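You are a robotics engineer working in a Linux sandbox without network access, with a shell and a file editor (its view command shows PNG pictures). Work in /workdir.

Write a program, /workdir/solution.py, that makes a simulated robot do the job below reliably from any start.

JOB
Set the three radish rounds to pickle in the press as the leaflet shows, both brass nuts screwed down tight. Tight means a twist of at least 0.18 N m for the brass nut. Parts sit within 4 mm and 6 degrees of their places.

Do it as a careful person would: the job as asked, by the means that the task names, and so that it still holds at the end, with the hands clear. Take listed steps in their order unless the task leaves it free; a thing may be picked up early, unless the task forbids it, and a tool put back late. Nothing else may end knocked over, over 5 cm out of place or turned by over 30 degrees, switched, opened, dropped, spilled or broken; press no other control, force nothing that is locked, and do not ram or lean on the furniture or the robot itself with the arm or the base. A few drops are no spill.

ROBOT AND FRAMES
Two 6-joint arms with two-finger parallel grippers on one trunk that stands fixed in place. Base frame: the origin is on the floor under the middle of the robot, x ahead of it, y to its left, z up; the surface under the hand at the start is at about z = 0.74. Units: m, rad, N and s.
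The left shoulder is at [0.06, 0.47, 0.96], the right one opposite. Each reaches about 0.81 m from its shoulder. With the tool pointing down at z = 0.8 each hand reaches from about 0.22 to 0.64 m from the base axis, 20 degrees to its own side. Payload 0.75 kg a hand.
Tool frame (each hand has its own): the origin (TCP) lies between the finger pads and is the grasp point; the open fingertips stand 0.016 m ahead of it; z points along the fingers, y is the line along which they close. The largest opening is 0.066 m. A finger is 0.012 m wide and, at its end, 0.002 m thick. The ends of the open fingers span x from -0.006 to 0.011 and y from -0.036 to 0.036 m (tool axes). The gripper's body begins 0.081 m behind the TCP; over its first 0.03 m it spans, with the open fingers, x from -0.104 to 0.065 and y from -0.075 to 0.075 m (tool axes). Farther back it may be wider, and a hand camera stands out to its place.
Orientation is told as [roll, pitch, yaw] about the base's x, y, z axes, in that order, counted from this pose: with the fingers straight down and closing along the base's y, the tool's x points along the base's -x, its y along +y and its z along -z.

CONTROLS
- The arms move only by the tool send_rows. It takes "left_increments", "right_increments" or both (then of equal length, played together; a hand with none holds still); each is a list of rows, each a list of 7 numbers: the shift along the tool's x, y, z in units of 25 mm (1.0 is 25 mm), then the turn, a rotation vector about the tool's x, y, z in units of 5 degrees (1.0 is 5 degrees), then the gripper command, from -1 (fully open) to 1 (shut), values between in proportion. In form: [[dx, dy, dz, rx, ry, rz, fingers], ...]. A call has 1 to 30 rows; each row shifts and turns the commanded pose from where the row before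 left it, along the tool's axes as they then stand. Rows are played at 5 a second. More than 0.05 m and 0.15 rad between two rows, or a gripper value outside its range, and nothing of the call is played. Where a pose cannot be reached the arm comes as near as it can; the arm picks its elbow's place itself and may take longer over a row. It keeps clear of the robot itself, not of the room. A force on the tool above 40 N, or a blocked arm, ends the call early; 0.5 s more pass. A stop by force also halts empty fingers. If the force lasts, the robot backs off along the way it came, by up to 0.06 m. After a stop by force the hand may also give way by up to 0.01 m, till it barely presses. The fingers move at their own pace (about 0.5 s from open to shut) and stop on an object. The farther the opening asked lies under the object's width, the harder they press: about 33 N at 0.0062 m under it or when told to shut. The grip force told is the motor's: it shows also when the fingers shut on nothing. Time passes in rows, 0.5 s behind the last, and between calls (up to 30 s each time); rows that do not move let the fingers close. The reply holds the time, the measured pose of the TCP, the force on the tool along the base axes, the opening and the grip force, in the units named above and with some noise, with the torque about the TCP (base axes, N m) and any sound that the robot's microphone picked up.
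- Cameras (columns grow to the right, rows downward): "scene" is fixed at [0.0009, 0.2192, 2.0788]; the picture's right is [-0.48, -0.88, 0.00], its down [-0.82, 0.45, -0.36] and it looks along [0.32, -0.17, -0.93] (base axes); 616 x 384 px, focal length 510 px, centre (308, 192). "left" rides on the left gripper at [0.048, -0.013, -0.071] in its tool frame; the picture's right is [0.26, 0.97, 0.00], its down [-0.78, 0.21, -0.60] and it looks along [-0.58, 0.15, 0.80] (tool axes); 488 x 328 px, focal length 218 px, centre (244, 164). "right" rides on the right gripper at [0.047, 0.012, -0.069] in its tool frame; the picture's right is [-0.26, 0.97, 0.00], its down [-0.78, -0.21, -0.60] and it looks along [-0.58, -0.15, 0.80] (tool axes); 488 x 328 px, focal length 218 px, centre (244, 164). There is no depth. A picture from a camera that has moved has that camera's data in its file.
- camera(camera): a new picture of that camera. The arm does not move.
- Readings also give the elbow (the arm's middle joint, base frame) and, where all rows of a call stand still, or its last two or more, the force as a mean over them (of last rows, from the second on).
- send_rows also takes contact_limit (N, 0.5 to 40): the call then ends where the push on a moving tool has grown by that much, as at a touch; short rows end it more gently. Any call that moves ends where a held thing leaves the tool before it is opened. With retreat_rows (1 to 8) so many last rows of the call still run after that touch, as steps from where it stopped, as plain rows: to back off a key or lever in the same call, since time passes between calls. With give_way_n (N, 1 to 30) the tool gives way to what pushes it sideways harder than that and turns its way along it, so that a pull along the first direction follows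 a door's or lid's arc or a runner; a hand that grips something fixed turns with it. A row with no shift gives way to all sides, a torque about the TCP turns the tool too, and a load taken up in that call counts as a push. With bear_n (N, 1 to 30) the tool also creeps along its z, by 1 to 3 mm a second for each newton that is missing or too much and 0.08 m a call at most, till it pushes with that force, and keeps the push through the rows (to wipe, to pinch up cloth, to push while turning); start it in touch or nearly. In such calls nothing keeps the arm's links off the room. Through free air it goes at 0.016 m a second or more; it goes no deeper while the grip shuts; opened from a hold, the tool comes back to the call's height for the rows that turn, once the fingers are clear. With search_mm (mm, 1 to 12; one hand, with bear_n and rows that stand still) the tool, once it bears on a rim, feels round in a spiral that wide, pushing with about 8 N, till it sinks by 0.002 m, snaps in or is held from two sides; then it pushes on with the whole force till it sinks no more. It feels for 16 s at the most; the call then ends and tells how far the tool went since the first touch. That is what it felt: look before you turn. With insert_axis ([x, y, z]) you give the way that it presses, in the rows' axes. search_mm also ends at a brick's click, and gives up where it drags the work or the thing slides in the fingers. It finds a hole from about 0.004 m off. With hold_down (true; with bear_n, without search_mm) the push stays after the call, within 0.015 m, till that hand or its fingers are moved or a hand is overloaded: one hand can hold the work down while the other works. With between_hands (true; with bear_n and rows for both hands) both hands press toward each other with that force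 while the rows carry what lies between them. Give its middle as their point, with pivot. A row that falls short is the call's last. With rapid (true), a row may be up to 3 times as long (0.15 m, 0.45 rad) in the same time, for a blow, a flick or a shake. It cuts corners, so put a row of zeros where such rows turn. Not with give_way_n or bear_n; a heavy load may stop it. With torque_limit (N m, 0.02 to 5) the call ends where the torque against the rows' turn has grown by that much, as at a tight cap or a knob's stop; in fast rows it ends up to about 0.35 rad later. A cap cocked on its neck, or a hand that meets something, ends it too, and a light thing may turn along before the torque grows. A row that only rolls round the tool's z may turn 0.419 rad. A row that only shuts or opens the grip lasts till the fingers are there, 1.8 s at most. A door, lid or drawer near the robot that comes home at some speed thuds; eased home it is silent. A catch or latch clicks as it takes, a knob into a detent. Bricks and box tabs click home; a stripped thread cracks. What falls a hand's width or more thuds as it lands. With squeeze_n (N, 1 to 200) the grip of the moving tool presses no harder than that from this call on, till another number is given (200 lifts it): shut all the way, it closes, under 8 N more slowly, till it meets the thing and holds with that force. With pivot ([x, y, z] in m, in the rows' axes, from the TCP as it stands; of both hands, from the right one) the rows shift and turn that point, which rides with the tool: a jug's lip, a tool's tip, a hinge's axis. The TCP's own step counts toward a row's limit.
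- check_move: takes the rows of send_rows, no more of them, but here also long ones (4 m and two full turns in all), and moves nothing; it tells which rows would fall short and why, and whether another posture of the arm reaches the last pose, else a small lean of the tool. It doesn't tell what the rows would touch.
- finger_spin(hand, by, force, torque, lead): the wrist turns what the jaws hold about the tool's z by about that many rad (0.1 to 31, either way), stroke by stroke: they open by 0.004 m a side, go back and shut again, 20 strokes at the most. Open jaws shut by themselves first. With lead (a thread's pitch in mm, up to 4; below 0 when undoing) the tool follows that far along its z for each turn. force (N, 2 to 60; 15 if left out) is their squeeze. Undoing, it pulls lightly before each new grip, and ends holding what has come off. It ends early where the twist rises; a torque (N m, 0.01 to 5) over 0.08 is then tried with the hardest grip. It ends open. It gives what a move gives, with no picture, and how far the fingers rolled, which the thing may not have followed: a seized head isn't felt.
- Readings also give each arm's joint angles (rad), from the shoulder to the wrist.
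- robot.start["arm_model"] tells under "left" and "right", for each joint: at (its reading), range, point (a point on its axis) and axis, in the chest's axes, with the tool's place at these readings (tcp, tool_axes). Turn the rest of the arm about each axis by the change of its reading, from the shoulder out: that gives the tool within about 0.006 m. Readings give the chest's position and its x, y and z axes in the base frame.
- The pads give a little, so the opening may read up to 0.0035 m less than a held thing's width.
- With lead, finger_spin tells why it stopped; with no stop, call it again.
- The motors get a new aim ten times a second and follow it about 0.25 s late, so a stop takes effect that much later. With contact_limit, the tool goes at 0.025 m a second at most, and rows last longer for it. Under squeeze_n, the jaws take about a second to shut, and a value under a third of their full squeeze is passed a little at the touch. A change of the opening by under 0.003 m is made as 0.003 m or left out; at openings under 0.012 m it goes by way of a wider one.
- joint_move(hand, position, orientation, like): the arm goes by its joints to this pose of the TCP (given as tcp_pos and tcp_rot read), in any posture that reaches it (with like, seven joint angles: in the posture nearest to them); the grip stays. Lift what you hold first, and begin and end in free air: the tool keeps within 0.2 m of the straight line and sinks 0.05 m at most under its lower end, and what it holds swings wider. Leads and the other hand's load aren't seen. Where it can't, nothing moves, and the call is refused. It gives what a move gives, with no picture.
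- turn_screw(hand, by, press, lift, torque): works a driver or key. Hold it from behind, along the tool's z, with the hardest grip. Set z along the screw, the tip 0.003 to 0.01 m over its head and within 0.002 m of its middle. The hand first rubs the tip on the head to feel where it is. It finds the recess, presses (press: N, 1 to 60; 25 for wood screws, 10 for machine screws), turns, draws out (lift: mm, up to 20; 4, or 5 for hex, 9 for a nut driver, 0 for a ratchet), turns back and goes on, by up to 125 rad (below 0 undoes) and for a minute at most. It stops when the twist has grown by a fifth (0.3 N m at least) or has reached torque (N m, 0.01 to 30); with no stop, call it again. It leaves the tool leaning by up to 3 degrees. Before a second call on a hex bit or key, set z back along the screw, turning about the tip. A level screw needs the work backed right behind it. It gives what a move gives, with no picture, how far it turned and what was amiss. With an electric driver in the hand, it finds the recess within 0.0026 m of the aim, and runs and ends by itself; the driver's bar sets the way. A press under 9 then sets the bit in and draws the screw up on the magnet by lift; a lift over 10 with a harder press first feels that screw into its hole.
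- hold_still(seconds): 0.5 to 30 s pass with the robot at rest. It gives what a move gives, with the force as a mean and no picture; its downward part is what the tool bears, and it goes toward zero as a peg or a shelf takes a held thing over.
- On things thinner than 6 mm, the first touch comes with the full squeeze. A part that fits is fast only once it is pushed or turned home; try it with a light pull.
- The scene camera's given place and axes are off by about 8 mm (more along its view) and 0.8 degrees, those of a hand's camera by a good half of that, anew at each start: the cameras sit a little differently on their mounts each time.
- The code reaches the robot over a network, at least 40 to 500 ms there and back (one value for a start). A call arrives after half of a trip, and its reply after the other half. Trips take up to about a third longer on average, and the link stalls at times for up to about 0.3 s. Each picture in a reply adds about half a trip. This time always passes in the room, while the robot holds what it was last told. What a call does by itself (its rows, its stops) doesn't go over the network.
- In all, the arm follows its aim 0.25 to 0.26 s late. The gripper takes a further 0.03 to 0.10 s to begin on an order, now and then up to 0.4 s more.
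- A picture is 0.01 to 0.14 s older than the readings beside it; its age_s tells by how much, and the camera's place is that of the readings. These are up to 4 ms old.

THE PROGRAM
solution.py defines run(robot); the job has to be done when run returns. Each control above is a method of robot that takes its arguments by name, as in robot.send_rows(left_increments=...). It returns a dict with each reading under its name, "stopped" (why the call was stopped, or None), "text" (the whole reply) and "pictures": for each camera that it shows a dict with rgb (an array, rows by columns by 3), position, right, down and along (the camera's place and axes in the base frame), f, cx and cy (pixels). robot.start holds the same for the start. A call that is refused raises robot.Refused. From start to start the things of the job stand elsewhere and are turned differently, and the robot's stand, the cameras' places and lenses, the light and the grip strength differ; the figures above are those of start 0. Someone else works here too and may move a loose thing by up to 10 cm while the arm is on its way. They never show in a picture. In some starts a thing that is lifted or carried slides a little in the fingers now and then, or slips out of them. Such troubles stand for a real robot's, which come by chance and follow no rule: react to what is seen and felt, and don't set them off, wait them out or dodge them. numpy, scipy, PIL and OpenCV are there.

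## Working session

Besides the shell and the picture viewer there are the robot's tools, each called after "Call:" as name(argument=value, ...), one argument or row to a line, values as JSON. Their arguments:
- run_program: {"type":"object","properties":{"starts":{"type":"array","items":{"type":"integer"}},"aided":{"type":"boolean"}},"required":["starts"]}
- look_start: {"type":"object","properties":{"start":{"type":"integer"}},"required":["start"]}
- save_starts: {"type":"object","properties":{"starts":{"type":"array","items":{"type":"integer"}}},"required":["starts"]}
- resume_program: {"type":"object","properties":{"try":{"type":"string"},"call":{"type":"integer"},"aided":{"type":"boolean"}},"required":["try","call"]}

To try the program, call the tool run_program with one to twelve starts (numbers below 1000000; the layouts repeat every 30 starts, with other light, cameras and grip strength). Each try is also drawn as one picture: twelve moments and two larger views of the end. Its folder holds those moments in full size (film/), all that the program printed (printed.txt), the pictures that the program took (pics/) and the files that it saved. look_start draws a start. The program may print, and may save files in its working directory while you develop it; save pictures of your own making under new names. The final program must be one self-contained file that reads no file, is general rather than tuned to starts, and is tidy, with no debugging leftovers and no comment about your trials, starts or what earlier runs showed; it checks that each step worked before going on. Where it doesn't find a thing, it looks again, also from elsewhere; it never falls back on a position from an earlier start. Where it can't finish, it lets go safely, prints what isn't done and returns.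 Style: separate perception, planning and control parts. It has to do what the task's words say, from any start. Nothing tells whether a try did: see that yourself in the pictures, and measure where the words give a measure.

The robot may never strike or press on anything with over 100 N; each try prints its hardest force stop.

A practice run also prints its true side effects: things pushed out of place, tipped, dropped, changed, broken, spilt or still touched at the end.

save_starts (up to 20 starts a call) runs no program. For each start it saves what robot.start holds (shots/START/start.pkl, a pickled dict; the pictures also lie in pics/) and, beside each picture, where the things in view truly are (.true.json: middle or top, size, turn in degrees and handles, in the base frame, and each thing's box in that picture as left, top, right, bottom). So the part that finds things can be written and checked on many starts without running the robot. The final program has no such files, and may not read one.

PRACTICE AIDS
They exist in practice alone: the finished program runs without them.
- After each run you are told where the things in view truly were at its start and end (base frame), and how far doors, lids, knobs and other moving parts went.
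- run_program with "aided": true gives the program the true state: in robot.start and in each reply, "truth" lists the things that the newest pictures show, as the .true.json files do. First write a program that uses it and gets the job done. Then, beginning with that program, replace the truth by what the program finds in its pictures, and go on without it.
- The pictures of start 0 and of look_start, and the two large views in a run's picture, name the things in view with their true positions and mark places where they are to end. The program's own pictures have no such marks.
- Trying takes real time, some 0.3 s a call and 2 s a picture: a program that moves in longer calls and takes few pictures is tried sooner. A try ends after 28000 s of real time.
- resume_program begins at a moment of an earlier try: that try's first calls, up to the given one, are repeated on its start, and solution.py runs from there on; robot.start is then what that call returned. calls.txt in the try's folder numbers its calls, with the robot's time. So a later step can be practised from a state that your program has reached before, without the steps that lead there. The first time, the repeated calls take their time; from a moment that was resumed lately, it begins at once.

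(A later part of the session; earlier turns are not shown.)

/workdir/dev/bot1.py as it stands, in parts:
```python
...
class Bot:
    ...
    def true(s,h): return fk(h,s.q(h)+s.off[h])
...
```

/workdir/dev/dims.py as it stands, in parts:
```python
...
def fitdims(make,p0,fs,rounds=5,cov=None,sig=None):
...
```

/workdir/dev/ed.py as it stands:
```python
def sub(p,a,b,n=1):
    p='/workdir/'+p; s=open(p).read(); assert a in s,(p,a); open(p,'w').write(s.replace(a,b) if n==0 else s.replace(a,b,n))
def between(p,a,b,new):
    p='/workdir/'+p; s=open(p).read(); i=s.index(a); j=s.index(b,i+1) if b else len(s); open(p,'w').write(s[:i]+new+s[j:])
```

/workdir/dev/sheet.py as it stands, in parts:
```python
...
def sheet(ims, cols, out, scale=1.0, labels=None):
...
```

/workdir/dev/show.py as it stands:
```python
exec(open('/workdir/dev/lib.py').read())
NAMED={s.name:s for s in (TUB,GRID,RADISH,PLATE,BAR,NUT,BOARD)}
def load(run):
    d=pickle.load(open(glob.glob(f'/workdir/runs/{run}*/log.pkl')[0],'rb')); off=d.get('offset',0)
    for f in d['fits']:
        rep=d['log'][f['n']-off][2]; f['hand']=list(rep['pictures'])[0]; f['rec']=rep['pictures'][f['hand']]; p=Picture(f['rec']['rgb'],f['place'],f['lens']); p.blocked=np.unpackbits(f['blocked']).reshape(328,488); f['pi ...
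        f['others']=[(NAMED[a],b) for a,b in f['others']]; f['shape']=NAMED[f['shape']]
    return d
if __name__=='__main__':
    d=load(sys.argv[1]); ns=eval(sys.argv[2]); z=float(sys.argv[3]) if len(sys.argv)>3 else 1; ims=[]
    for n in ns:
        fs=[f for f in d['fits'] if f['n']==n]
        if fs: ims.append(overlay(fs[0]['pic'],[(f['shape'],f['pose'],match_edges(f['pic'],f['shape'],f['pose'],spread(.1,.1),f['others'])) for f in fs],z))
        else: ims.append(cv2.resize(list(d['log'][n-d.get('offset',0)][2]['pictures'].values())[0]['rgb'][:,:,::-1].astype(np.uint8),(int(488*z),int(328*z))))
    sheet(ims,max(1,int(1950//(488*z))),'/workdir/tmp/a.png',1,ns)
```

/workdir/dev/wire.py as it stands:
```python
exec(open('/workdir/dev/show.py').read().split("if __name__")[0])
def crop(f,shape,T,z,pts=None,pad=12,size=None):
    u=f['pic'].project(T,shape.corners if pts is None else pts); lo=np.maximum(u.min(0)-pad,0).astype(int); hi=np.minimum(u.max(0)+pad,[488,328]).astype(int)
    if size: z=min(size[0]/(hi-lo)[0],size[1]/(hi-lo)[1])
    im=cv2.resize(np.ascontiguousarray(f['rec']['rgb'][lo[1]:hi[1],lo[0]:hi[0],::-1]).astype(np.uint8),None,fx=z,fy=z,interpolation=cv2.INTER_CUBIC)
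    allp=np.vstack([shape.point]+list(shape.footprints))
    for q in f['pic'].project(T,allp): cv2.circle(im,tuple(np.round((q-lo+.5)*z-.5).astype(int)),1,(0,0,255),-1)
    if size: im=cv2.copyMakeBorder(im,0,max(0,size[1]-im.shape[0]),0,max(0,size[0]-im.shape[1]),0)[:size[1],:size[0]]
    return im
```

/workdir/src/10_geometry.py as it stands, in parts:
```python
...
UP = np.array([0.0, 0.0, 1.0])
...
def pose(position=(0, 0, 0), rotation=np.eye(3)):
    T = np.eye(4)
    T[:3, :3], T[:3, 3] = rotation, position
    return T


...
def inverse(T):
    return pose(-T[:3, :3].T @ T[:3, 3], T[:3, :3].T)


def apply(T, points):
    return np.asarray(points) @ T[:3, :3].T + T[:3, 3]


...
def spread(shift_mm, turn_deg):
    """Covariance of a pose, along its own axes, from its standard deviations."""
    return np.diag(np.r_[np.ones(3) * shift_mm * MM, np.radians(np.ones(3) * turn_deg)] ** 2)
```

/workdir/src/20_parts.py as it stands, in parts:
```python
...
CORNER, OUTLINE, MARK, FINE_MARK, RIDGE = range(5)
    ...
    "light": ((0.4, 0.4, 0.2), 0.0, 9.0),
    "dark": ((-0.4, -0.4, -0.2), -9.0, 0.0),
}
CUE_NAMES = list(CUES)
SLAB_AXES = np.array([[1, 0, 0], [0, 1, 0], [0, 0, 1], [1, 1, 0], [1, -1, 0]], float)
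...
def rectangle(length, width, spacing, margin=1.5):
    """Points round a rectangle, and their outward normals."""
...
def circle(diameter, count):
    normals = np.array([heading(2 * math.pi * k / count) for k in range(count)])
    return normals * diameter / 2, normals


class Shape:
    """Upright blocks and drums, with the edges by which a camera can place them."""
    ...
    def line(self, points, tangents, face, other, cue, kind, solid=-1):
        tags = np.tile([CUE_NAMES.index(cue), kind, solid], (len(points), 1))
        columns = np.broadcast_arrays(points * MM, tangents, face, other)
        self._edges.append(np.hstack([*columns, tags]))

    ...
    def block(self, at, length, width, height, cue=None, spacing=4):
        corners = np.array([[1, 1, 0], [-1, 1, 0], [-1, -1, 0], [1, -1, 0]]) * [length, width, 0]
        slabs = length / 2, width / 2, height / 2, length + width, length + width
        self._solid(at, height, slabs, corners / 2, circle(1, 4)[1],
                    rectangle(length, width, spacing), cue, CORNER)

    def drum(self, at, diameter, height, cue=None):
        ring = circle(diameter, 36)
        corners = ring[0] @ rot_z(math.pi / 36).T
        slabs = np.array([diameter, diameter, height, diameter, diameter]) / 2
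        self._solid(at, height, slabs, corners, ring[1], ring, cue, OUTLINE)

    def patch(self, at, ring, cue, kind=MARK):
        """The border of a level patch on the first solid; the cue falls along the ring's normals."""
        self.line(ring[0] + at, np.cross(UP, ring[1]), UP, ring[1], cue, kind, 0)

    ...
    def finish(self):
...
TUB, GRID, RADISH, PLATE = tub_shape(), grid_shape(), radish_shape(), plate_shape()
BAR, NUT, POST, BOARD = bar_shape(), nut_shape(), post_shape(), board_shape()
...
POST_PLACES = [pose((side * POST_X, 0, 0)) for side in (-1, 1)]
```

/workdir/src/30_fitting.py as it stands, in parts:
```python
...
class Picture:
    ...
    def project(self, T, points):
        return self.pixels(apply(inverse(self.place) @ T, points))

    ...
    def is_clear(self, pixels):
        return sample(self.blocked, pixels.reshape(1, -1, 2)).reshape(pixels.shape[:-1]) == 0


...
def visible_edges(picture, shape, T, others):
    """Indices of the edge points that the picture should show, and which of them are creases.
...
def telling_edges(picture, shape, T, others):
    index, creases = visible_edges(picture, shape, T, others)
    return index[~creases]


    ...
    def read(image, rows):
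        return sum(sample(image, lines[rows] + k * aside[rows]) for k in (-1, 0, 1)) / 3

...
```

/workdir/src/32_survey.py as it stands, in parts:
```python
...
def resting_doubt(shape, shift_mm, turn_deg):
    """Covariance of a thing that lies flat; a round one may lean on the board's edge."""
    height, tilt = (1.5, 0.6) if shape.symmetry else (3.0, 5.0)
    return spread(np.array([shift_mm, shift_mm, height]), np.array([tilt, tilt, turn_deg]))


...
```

View /workdir/tmp/a.png

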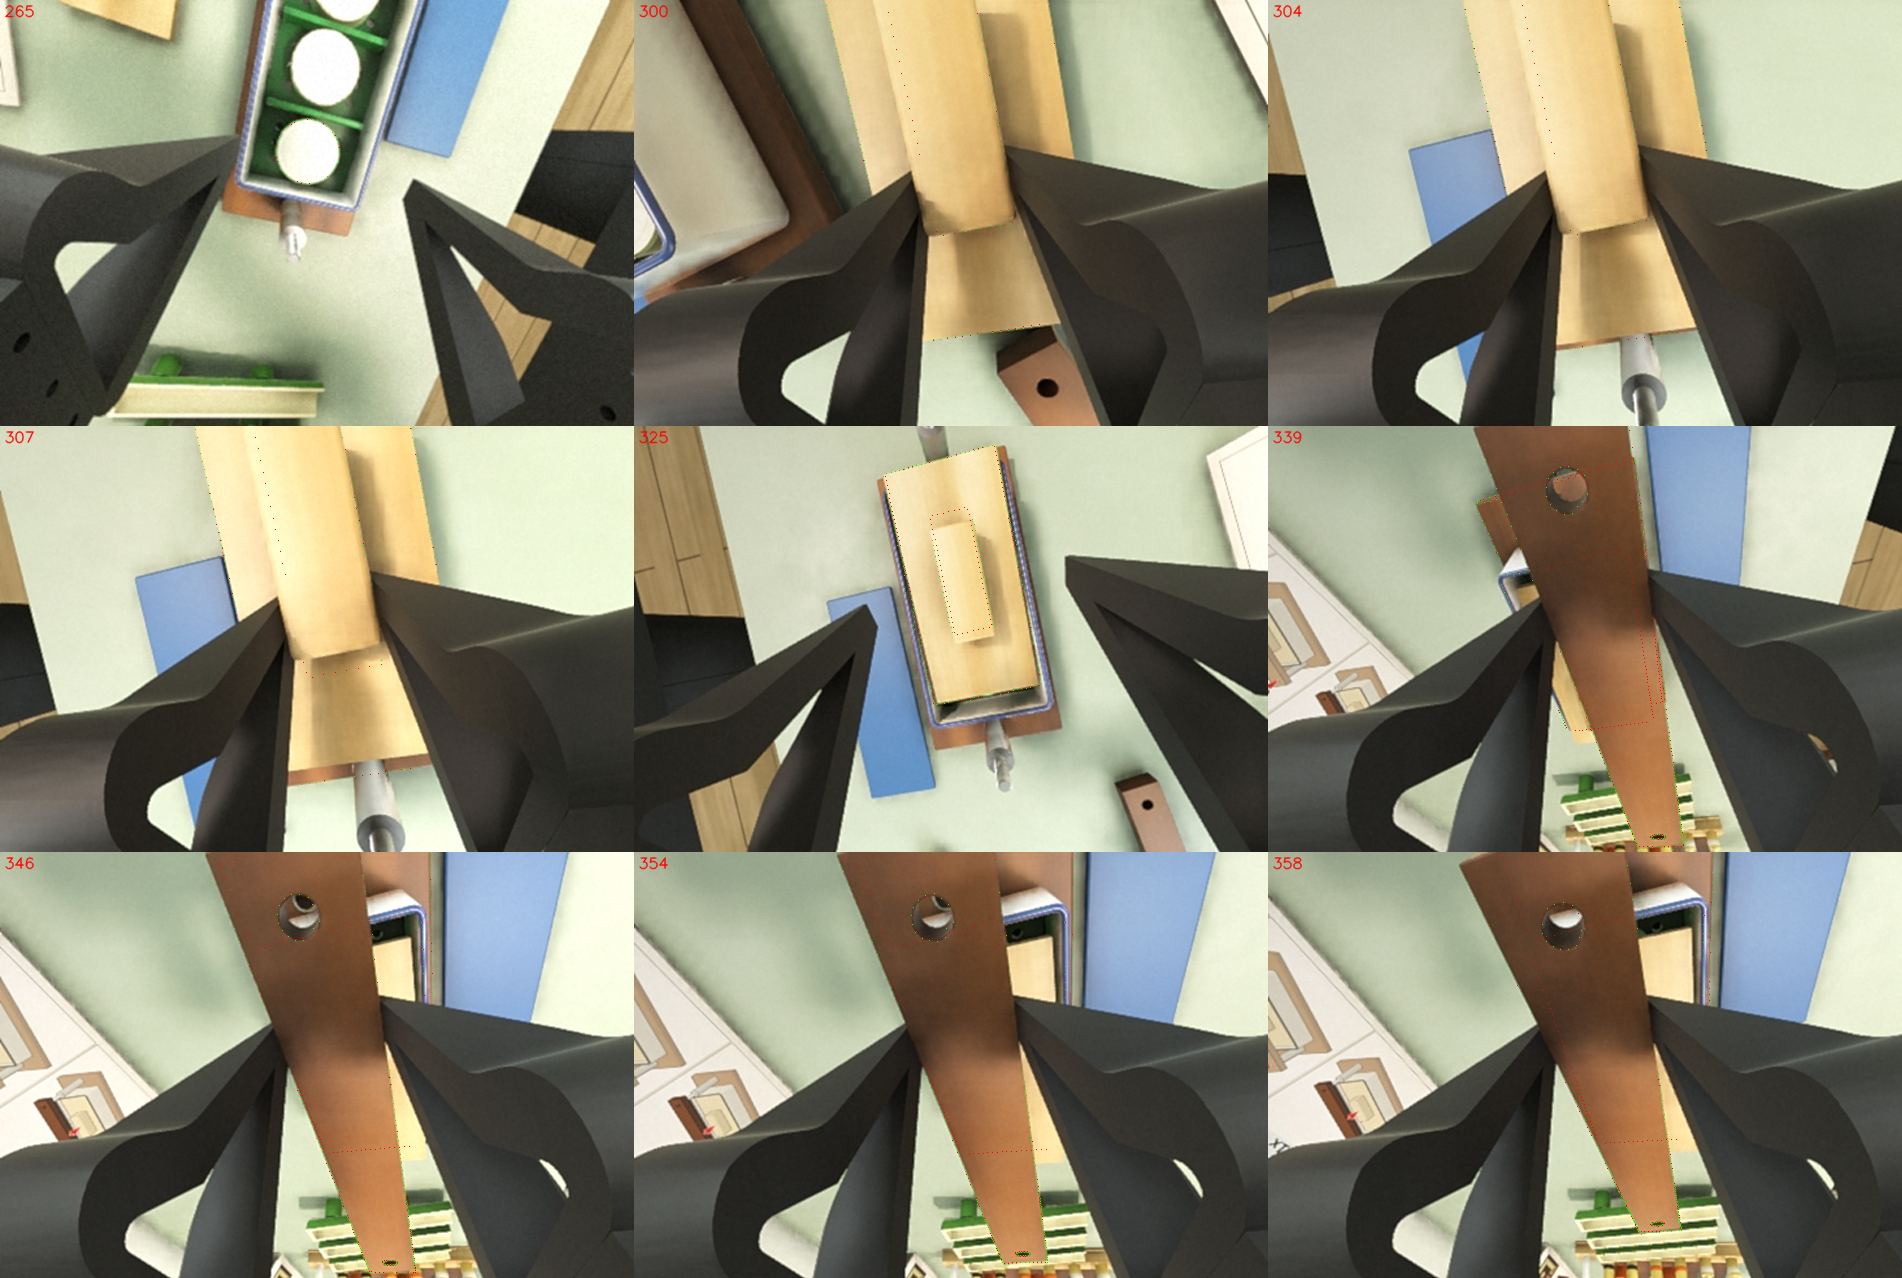

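```bash
cd /workdir; cat > tmp/x.py <<'E'
exec(open('/workdir/dev/wire.py').read())
ims=[]
for run in ('020_start21','019_start7','019_start21','017_start7'):
    d=load(run); k=0
    for f in d['fits']:
        if f['shape'] is not TUB: continue
        for post in POST_PLACES:
            T=f['pose']@post; pts=np.vstack([circle(.02,8)[0]+[0,0,.06],circle(.012,8)[0]+[0,0,.12]]); u=f['pic'].project(T,pts); c=apply(inverse(f['pic'].place)@T,[0,0,.11])
            if 0.04<c[2]<0.16 and f['pic'].is_clear(u).mean()>.7 and k<8 and f['n']%2==0:
                k+=1; lo=np.maximum(u.mean(0)-45,0).astype(int); im=f['rec']['rgb'][lo[1]:lo[1]+90,lo[0]:lo[0]+90,::-1].astype(np.uint8); z=3.5
                im=cv2.resize(cv2.copyMakeBorder(im,0,90-im.shape[0],0,90-im.shape[1],0),None,fx=z,fy=z,interpolation=cv2.INTER_CUBIC)
                for q in f['pic'].project(T,np.vstack([circle(.0177,12)[0]+[0,0,.085],circle(.008,8)[0]+[0,0,.1155]])): cv2.circle(im,tuple(np.round((q-lo+.5)*z-.5).astype(int)),1,(0,0,255),-1)
                ims.append(im)
sheet(ims[:24],6,'/workdir/tmp/a.png',1)
E
python tmp/x.py
```

```text
(no output)
```

View /workdir/tmp/a.png

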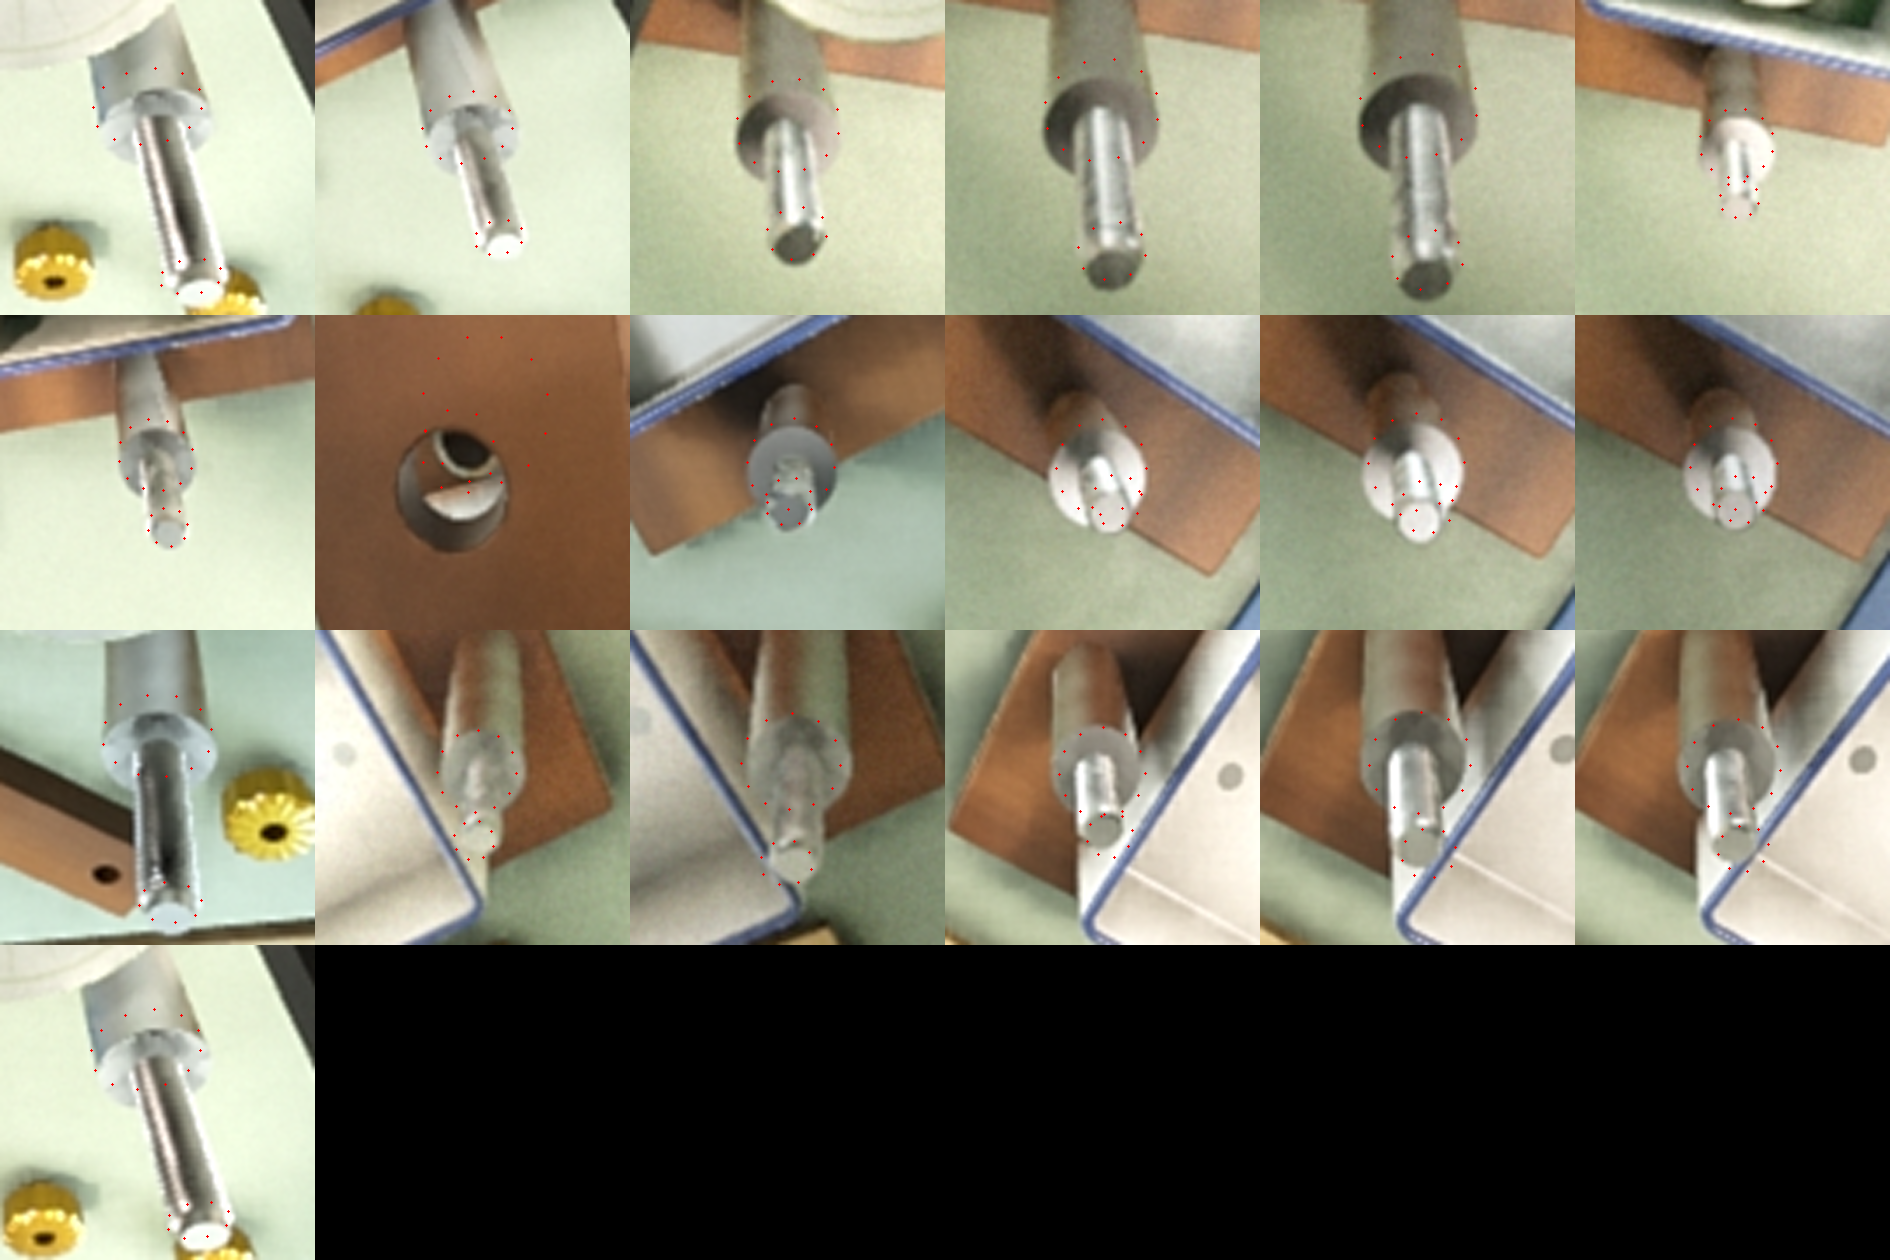

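```bash
cd /workdir; cat dev/dims.py; python - <<'E'
import json
for t in json.load(open('/workdir/shots/0/pics/000_scene.true.json'))['things'][:12]: print(t)
print([k for k in json.load(open('/workdir/shots/0/pics/000_scene.true.json'))])
E
```

```text
exec(open('/workdir/dev/wire.py').read())
def fitdims(make,p0,fs,rounds=5,cov=None,sig=None):
    p=np.array(p0,float); poses=[f['pose'] for f in fs]
    for r in range(rounds):
        sh=make(*p); S=[fit(f['pic'],sh,T,cov if cov is not None else spread(1.5,1),f['others'],tries=0) for f,T in zip(fs,poses)]; poses=[s.pose for s in S]
        def res(x):
            s2=make(*x[:len(p)]); assert len(s2.point)==len(sh.point),(len(s2.point),len(sh.point)); out=[]
            for k,(f,s) in enumerate(zip(fs,S)):
                T=nudged(s.pose,x[len(p)+6*k:][:6]*1e-3); out.append(misfit(f['pic'],s2,T,s.matches)); out.append(np.linalg.solve(np.linalg.cholesky(f['cov']),difference(f['prior'],T))*.5)
            out.append((x[:len(p)]-p)*2)
            return np.concatenate(out)
        o=least_squares(res,np.r_[p,np.zeros(6*len(fs))],loss='soft_l1',f_scale=.4,max_nfev=8); p=o.x[:len(p)]
        print(p,[f'{s.support:.2f}' for s in S],np.median(np.abs(o.fun)).round(2))
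    return p,poses
{'name': 'radish round', 'centre': [0.368, -0.152, 0.754], 'size': [0.046, 0.046, 0.022], 'yaw': -136.0, 'tilt': 8, 'foot_top_z': [0.738, 0.77], 'box': [349, 188, 367, 206]}
{'name': 'radish round', 'centre': [0.664, -0.078, 0.751], 'size': [0.046, 0.046, 0.022], 'yaw': -64.0, 'tilt': 0, 'foot_top_z': [0.74, 0.762], 'box': [279, 116, 294, 133]}
{'name': 'radish round', 'centre': [0.314, 0.171, 0.751], 'size': [0.046, 0.046, 0.022], 'yaw': -64.0, 'tilt': 0, 'foot_top_z': [0.74, 0.762], 'box': [253, 258, 271, 276]}
{'name': 'press tub', 'centre': [0.498, -0.011, 0.799], 'size': [0.25, 0.116, 0.119], 'yaw': -92.0, 'tilt': 0, 'foot_top_z': [0.74, 0.859], 'box': [257, 146, 341, 205]}
{'name': 'drain grid', 'centre': [0.463, 0.268, 0.751], 'size': [0.166, 0.078, 0.023], 'yaw': 3.0, 'tilt': 0, 'foot_top_z': [0.74, 0.763], 'box': [180, 204, 222, 265]}
{'name': 'pressing plate', 'centre': [0.641, 0.107, 0.76], 'size': [0.164, 0.076, 0.04], 'yaw': -81.0, 'tilt': 0, 'foot_top_z': [0.74, 0.78], 'box': [201, 133, 264, 183]}
{'name': 'cross bar', 'centre': [0.584, -0.209, 0.748], 'size': [0.25, 0.032, 0.016], 'yaw': -6.0, 'tilt': 0, 'foot_top_z': [0.74, 0.756], 'box': [317, 91, 361, 167]}
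{'name': 'brass nut', 'centre': [0.333, -0.301, 0.749], 'size': [0.029, 0.029, 0.018], 'yaw': -102.0, 'tilt': 0, 'foot_top_z': [0.74, 0.758], 'box': [404, 179, 416, 190]}
{'name': 'brass nut', 'centre': [0.388, -0.231, 0.749], 'size': [0.029, 0.029, 0.018], 'yaw': 59.0, 'tilt': 0, 'foot_top_z': [0.74, 0.758], 'box': [373, 174, 384, 185]}
{'name': 'small cutting board', 'centre': [0.372, -0.03, 0.743], 'size': [0.2, 0.066, 0.006], 'yaw': -90.0, 'tilt': 0, 'foot_top_z': [0.74, 0.746], 'box': [281, 191, 356, 242]}
{'name': 'noodle chute', 'centre': [0.497, 0.348, 0.764], 'size': [0.2, 0.04, 0.048], 'yaw': 180.0, 'tilt': 0, 'foot_top_z': [0.74, 0.788], 'box': [149, 199, 193, 272]}
{'name': 'noodle chute', 'centre': [0.497, 0.418, 0.764], 'size': [0.2, 0.04, 0.048], 'yaw': 180.0, 'tilt': 0, 'foot_top_z': [0.74, 0.788], 'box': [124, 210, 168, 285]}
['time_s', 'things']
```

```bash
cd /workdir; cat > tmp/e.py <<'E'
exec(open('/workdir/dev/ed.py').read())
sub('src/20_parts.py','''    "dark": ((-0.4, -0.4, -0.2), -9.0, 0.0),
''','''    "dark": ((-0.4, -0.4, -0.2), -9.0, 0.0),
    "mirror": ((0.0, 0.0, 0.0), 0.0, 0.0),
''')
E
python tmp/e.py; cat > tmp/x.py <<'E'
exec(open('/workdir/dev/dims.py').read())
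np.set_printoptions(suppress=True,precision=2,linewidth=200)
def make(rx,ry,rz,bz,px,sz,sd,tz,td,cd):
    shape = Shape("tub", math.pi)
    pts,n=rectangle(250,116,5)
    shape.block((0, 0, 0), 250, 116, bz, "brown", spacing=5)
    shape.block((0, 0, 14), 171, 82, 8)
    for side in (-1, 1):
        shape.block((0, side * 43, 14), 178, 3.5, 52)
        shape.block((side * 87.3, 0, 14), 3.5, 89, 52)
        shape.drum((side * px, 0, 14), sd, 70)
        shape.drum((side * px, 0, tz-33), td, 32,"mirror")
        shape.patch((side*px,0,sz),circle(sd,24),"mirror",MARK)
        shape.patch((side*px,0,tz),circle(cd,12),"mirror",FINE_MARK)
    points, normals = rectangle(174.1, 85.5, 4, margin=7); points=points*[rx/87.05,ry/42.75,1]
    shape.line(points + UP * rz, np.cross(UP, normals), UP, normals, "blue", RIDGE)
    return shape.finish()
fs=[]
for run in ('020_start21','019_start7','019_start21','017_start7'):
    d=load(run)
    for f in d['fits']:
        if f['shape'] is TUB and len(telling_edges(f['pic'],TUB,f['pose'],f['others']))>50: f['cov']=resting_doubt(TUB,6,4); fs.append(f)
print(len(fs))
for part in (fs[0::2],fs[1::2]):
    p,poses=fitdims(make,[87.06,42.73,65.5,14,107,85,17.7,117.5,8,6],part,rounds=5)
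sh=make(*p); ims=[]
for f,T in zip(part,poses):
    for post in POST_PLACES:
        U=T@post; pts=np.vstack([circle(.02,8)[0]+[0,0,.06],circle(.012,8)[0]+[0,0,.12]]); u=f['pic'].project(U,pts); c=apply(inverse(f['pic'].place)@U,[0,0,.11])
        if 0.04<c[2]<0.2 and f['pic'].is_clear(u).mean()>.7:
            lo=np.maximum(u.mean(0)-45,0).astype(int); im=f['rec']['rgb'][lo[1]:lo[1]+90,lo[0]:lo[0]+90,::-1].astype(np.uint8); z=3.5
            im=cv2.resize(cv2.copyMakeBorder(im,0,90-im.shape[0],0,90-im.shape[1],0),None,fx=z,fy=z,interpolation=cv2.INTER_CUBIC)
            for q in f['pic'].project(T,sh.point[visible_edges(f['pic'],sh,T,())[0]]): cv2.circle(im,tuple(np.round((q-lo+.5)*z-.5).astype(int)),1,(0,0,255),-1)
            ims.append(im)
sheet(ims[:18],6,'/workdir/tmp/a.png',1)
E
time python tmp/x.py 2>&1 | cut -c1-110
```

```text
32
[ 87.02  42.7   65.25  14.09 107.58  86.51  17.67 117.5    6.99   6.2 ] ['0.65', '0.69', '0.70', '0.77', '0.75
[ 87.26  42.69  65.24  14.1  108.29  87.03  17.98 117.48   6.45   6.19] ['0.65', '0.74', '0.73', '0.79', '0.83
[ 87.19  42.66  65.3   14.17 108.39  87.29  18.09 117.38   6.34   6.15] ['0.68', '0.76', '0.74', '0.79', '0.82
[ 87.16  42.68  65.37  14.22 108.41  87.32  18.11 117.39   6.31   6.1 ] ['0.68', '0.77', '0.73', '0.79', '0.83
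[ 87.16  42.66  65.42  14.24 108.42  87.37  18.11 117.43   6.31   6.07] ['0.68', '0.77', '0.73', '0.78', '0.83
[ 86.9   42.74  65.23  14.22 107.56  85.06  17.71 117.43   6.85   5.99] ['0.68', '0.67', '0.83', '0.78', '0.77
[ 86.91  42.75  65.11  14.3  108.17  86.27  17.95 117.11   6.23   5.96] ['0.73', '0.72', '0.85', '0.83', '0.82
[ 87.    42.79  64.92  14.39 108.48  86.69  18.07 116.99   5.94   6.04] ['0.75', '0.73', '0.86', '0.83', '0.82
[ 87.01  42.79  64.85  14.39 108.53  86.75  18.08 117.03   5.86   6.01] ['0.74', '0.76', '0.87', '0.82', '0.83
[ 87.01  42.8   64.85  14.4  108.55  86.73  18.08 117.05   5.84   6.  ] ['0.73', '0.76', '0.87', '0.82', '0.83
real	0m50.422s
user	0m49.312s
sys	0m0.748s
```

View /workdir/tmp/a.png

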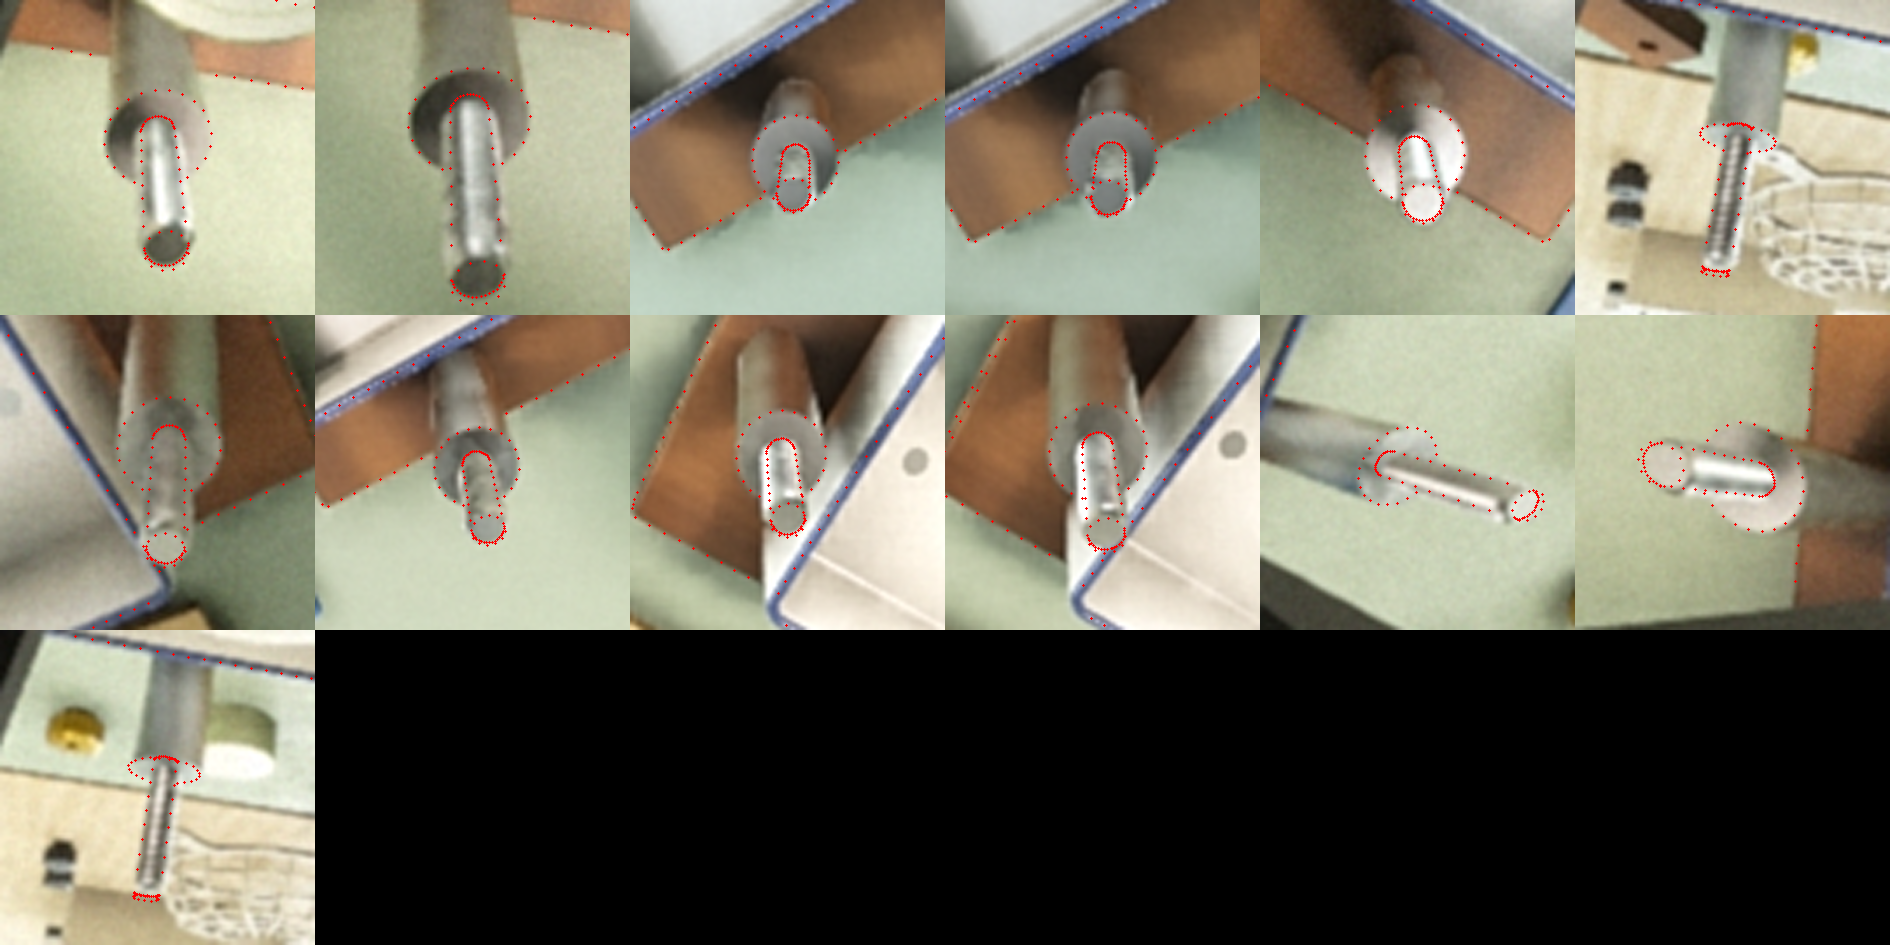

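```bash
cd /workdir; cat > tmp/x.py <<'E'
exec(open('/workdir/dev/dims.py').read())
np.set_printoptions(suppress=True,precision=2,linewidth=200)
def make(hx,hd,w,h):
    shape = Shape("bar", math.pi)
    shape.block((0, 0, 0), 250, w, h, "brown", spacing=3.05)
    for side in (-1, 1):
        shape.patch((side * hx, 0, h), circle(hd, 16), "mirror")
    return shape.finish()
fs=[]
for run in ('020_start21','019_start7','018_start7','017_start7'):
    d=load(run)
    for f in d['fits']:
        if f['shape'] is BAR and not(run!='020_start21' and f['n']<28): f['cov']=spread(5,3); f['prior']=f['pose']; fs.append(f)
print(len(fs))
for part in (fs[0::2],fs[1::2]):
    p,poses=fitdims(make,[107.5,9.5,32,15.9],part,rounds=4)
sh=make(*p); ims=[]
for f,T in zip(part,poses):
    for s in (-1,1):
        U=T@pose((s*.112,0,.016)); c=apply(inverse(f['pic'].place)@U,[0,0,0]); u=f['pic'].project(U,np.zeros((1,3)))
        if 0.03<c[2]<0.16 and f['pic'].is_clear(u).all():
            lo=np.maximum(u.mean(0)-60,0).astype(int); im=f['rec']['rgb'][lo[1]:lo[1]+120,lo[0]:lo[0]+120,::-1].astype(np.uint8); z=3
            im=cv2.resize(cv2.copyMakeBorder(im,0,120-im.shape[0],0,120-im.shape[1],0),None,fx=z,fy=z,interpolation=cv2.INTER_CUBIC)
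            for q in f['pic'].project(T,sh.point[visible_edges(f['pic'],sh,T,())[0]]): cv2.circle(im,tuple(np.round((q-lo+.5)*z-.5).astype(int)),1,(0,255,255),-1)
            ims.append(im)
sheet(ims[:10],5,'/workdir/tmp/a.png',1)
E
time python tmp/x.py 2>&1 | cut -c1-110
```

```text
15
Traceback (most recent call last):
  File "/workdir/tmp/x.py", line 16, in <module>
    p,poses=fitdims(make,[107.5,9.5,32,15.9],part,rounds=4)
            ~~~~~~~^^^^^^^^^^^^^^^^^^^^^^^^^^^^^^^^^^^^^^^^
  File "<string>", line 12, in fitdims
  File "<string>", line 7, in res
AssertionError: (416, 420)
real	0m1.310s
user	0m0.912s
sys	0m0.346s
```

View /workdir/tmp/a.png

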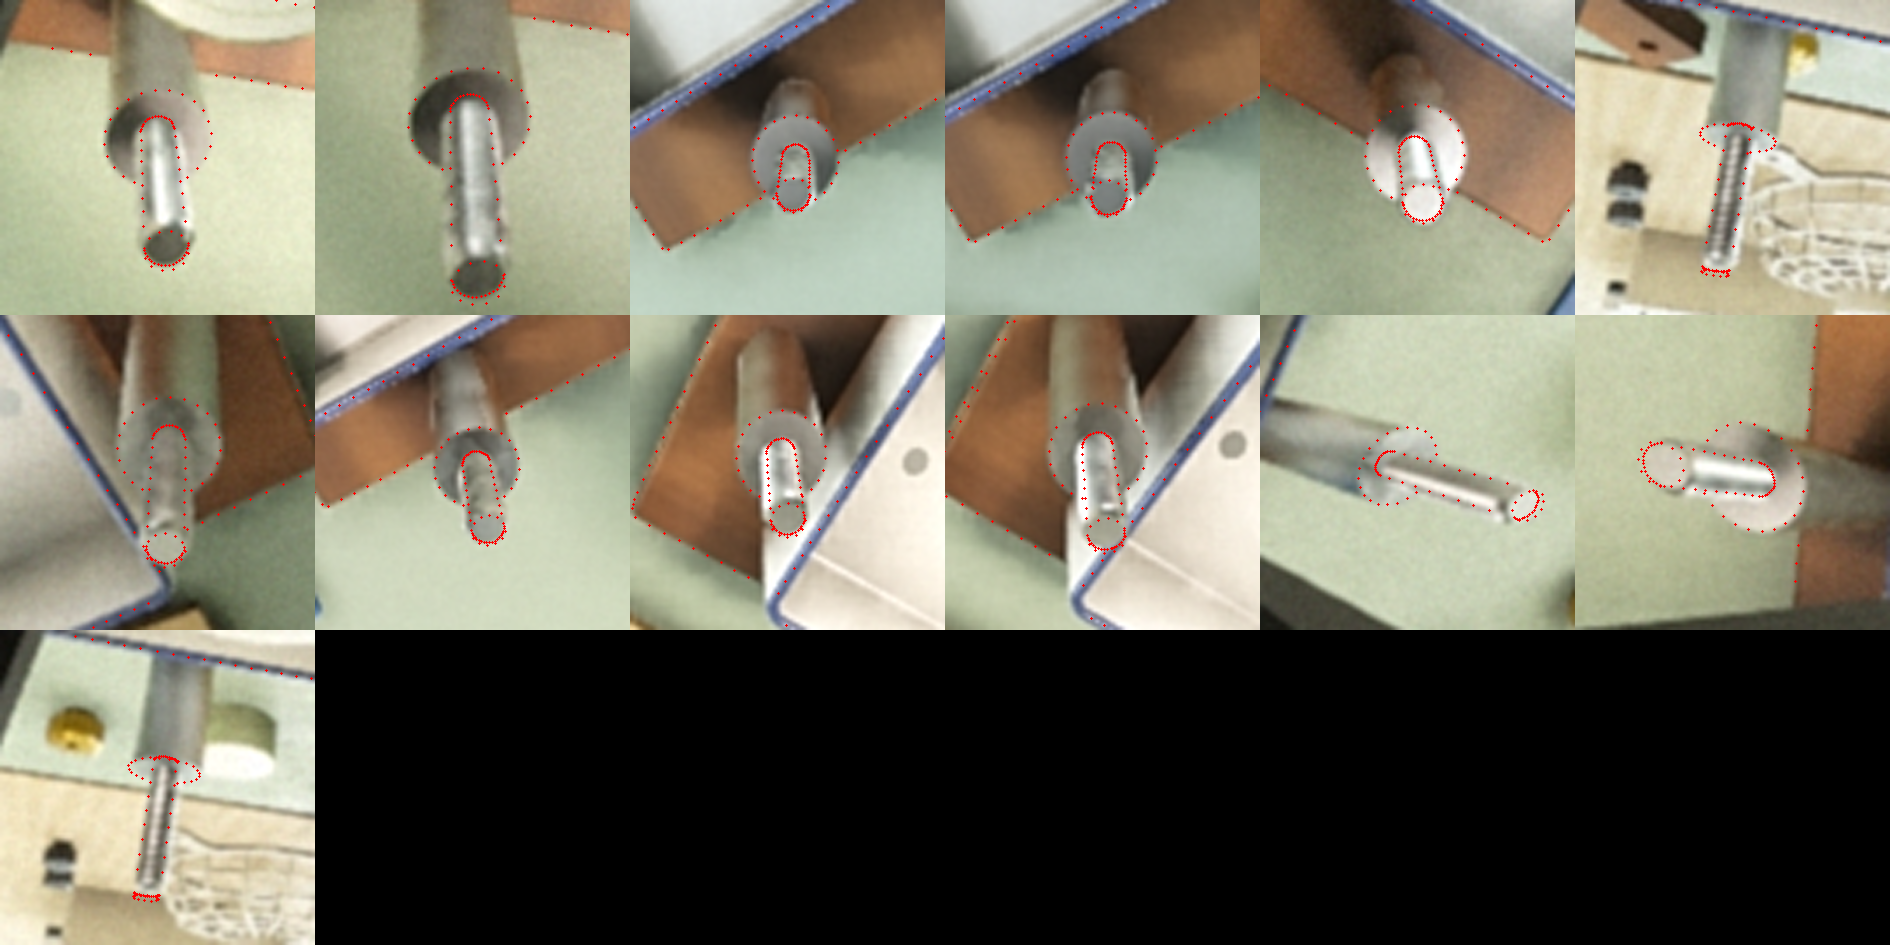

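```bash
cd /workdir; sed -i 's/def make(hx,hd,w,h):/def make(hx,hd,w=32,h=16):/; s/\[107.5,9.5,32,15.9\]/[107.5,9.5]/' tmp/x.py; python tmp/x.py 2>&1 | cut -c1-110
```

```text
15
[108.51   9.54] ['0.94', '0.92', '0.89', '0.91', '0.86', '0.43', '0.96', '0.45'] 0.14
[108.38   9.54] ['0.94', '0.93', '0.88', '0.91', '0.88', '0.43', '0.96', '0.45'] 0.15
[108.34   9.54] ['0.94', '0.93', '0.89', '0.92', '0.88', '0.43', '0.96', '0.45'] 0.15
[108.33   9.55] ['0.94', '0.93', '0.89', '0.92', '0.88', '0.43', '0.96', '0.45'] 0.15
[107.76   9.43] ['0.94', '0.87', '0.88', '0.90', '0.94', '0.55', '0.93'] 0.15
[108.11   9.49] ['0.94', '0.87', '0.88', '0.91', '0.94', '0.55', '0.94'] 0.14
[108.21   9.51] ['0.94', '0.88', '0.88', '0.92', '0.94', '0.56', '0.94'] 0.15
[108.22   9.51] ['0.94', '0.89', '0.88', '0.92', '0.93', '0.56', '0.94'] 0.14
```

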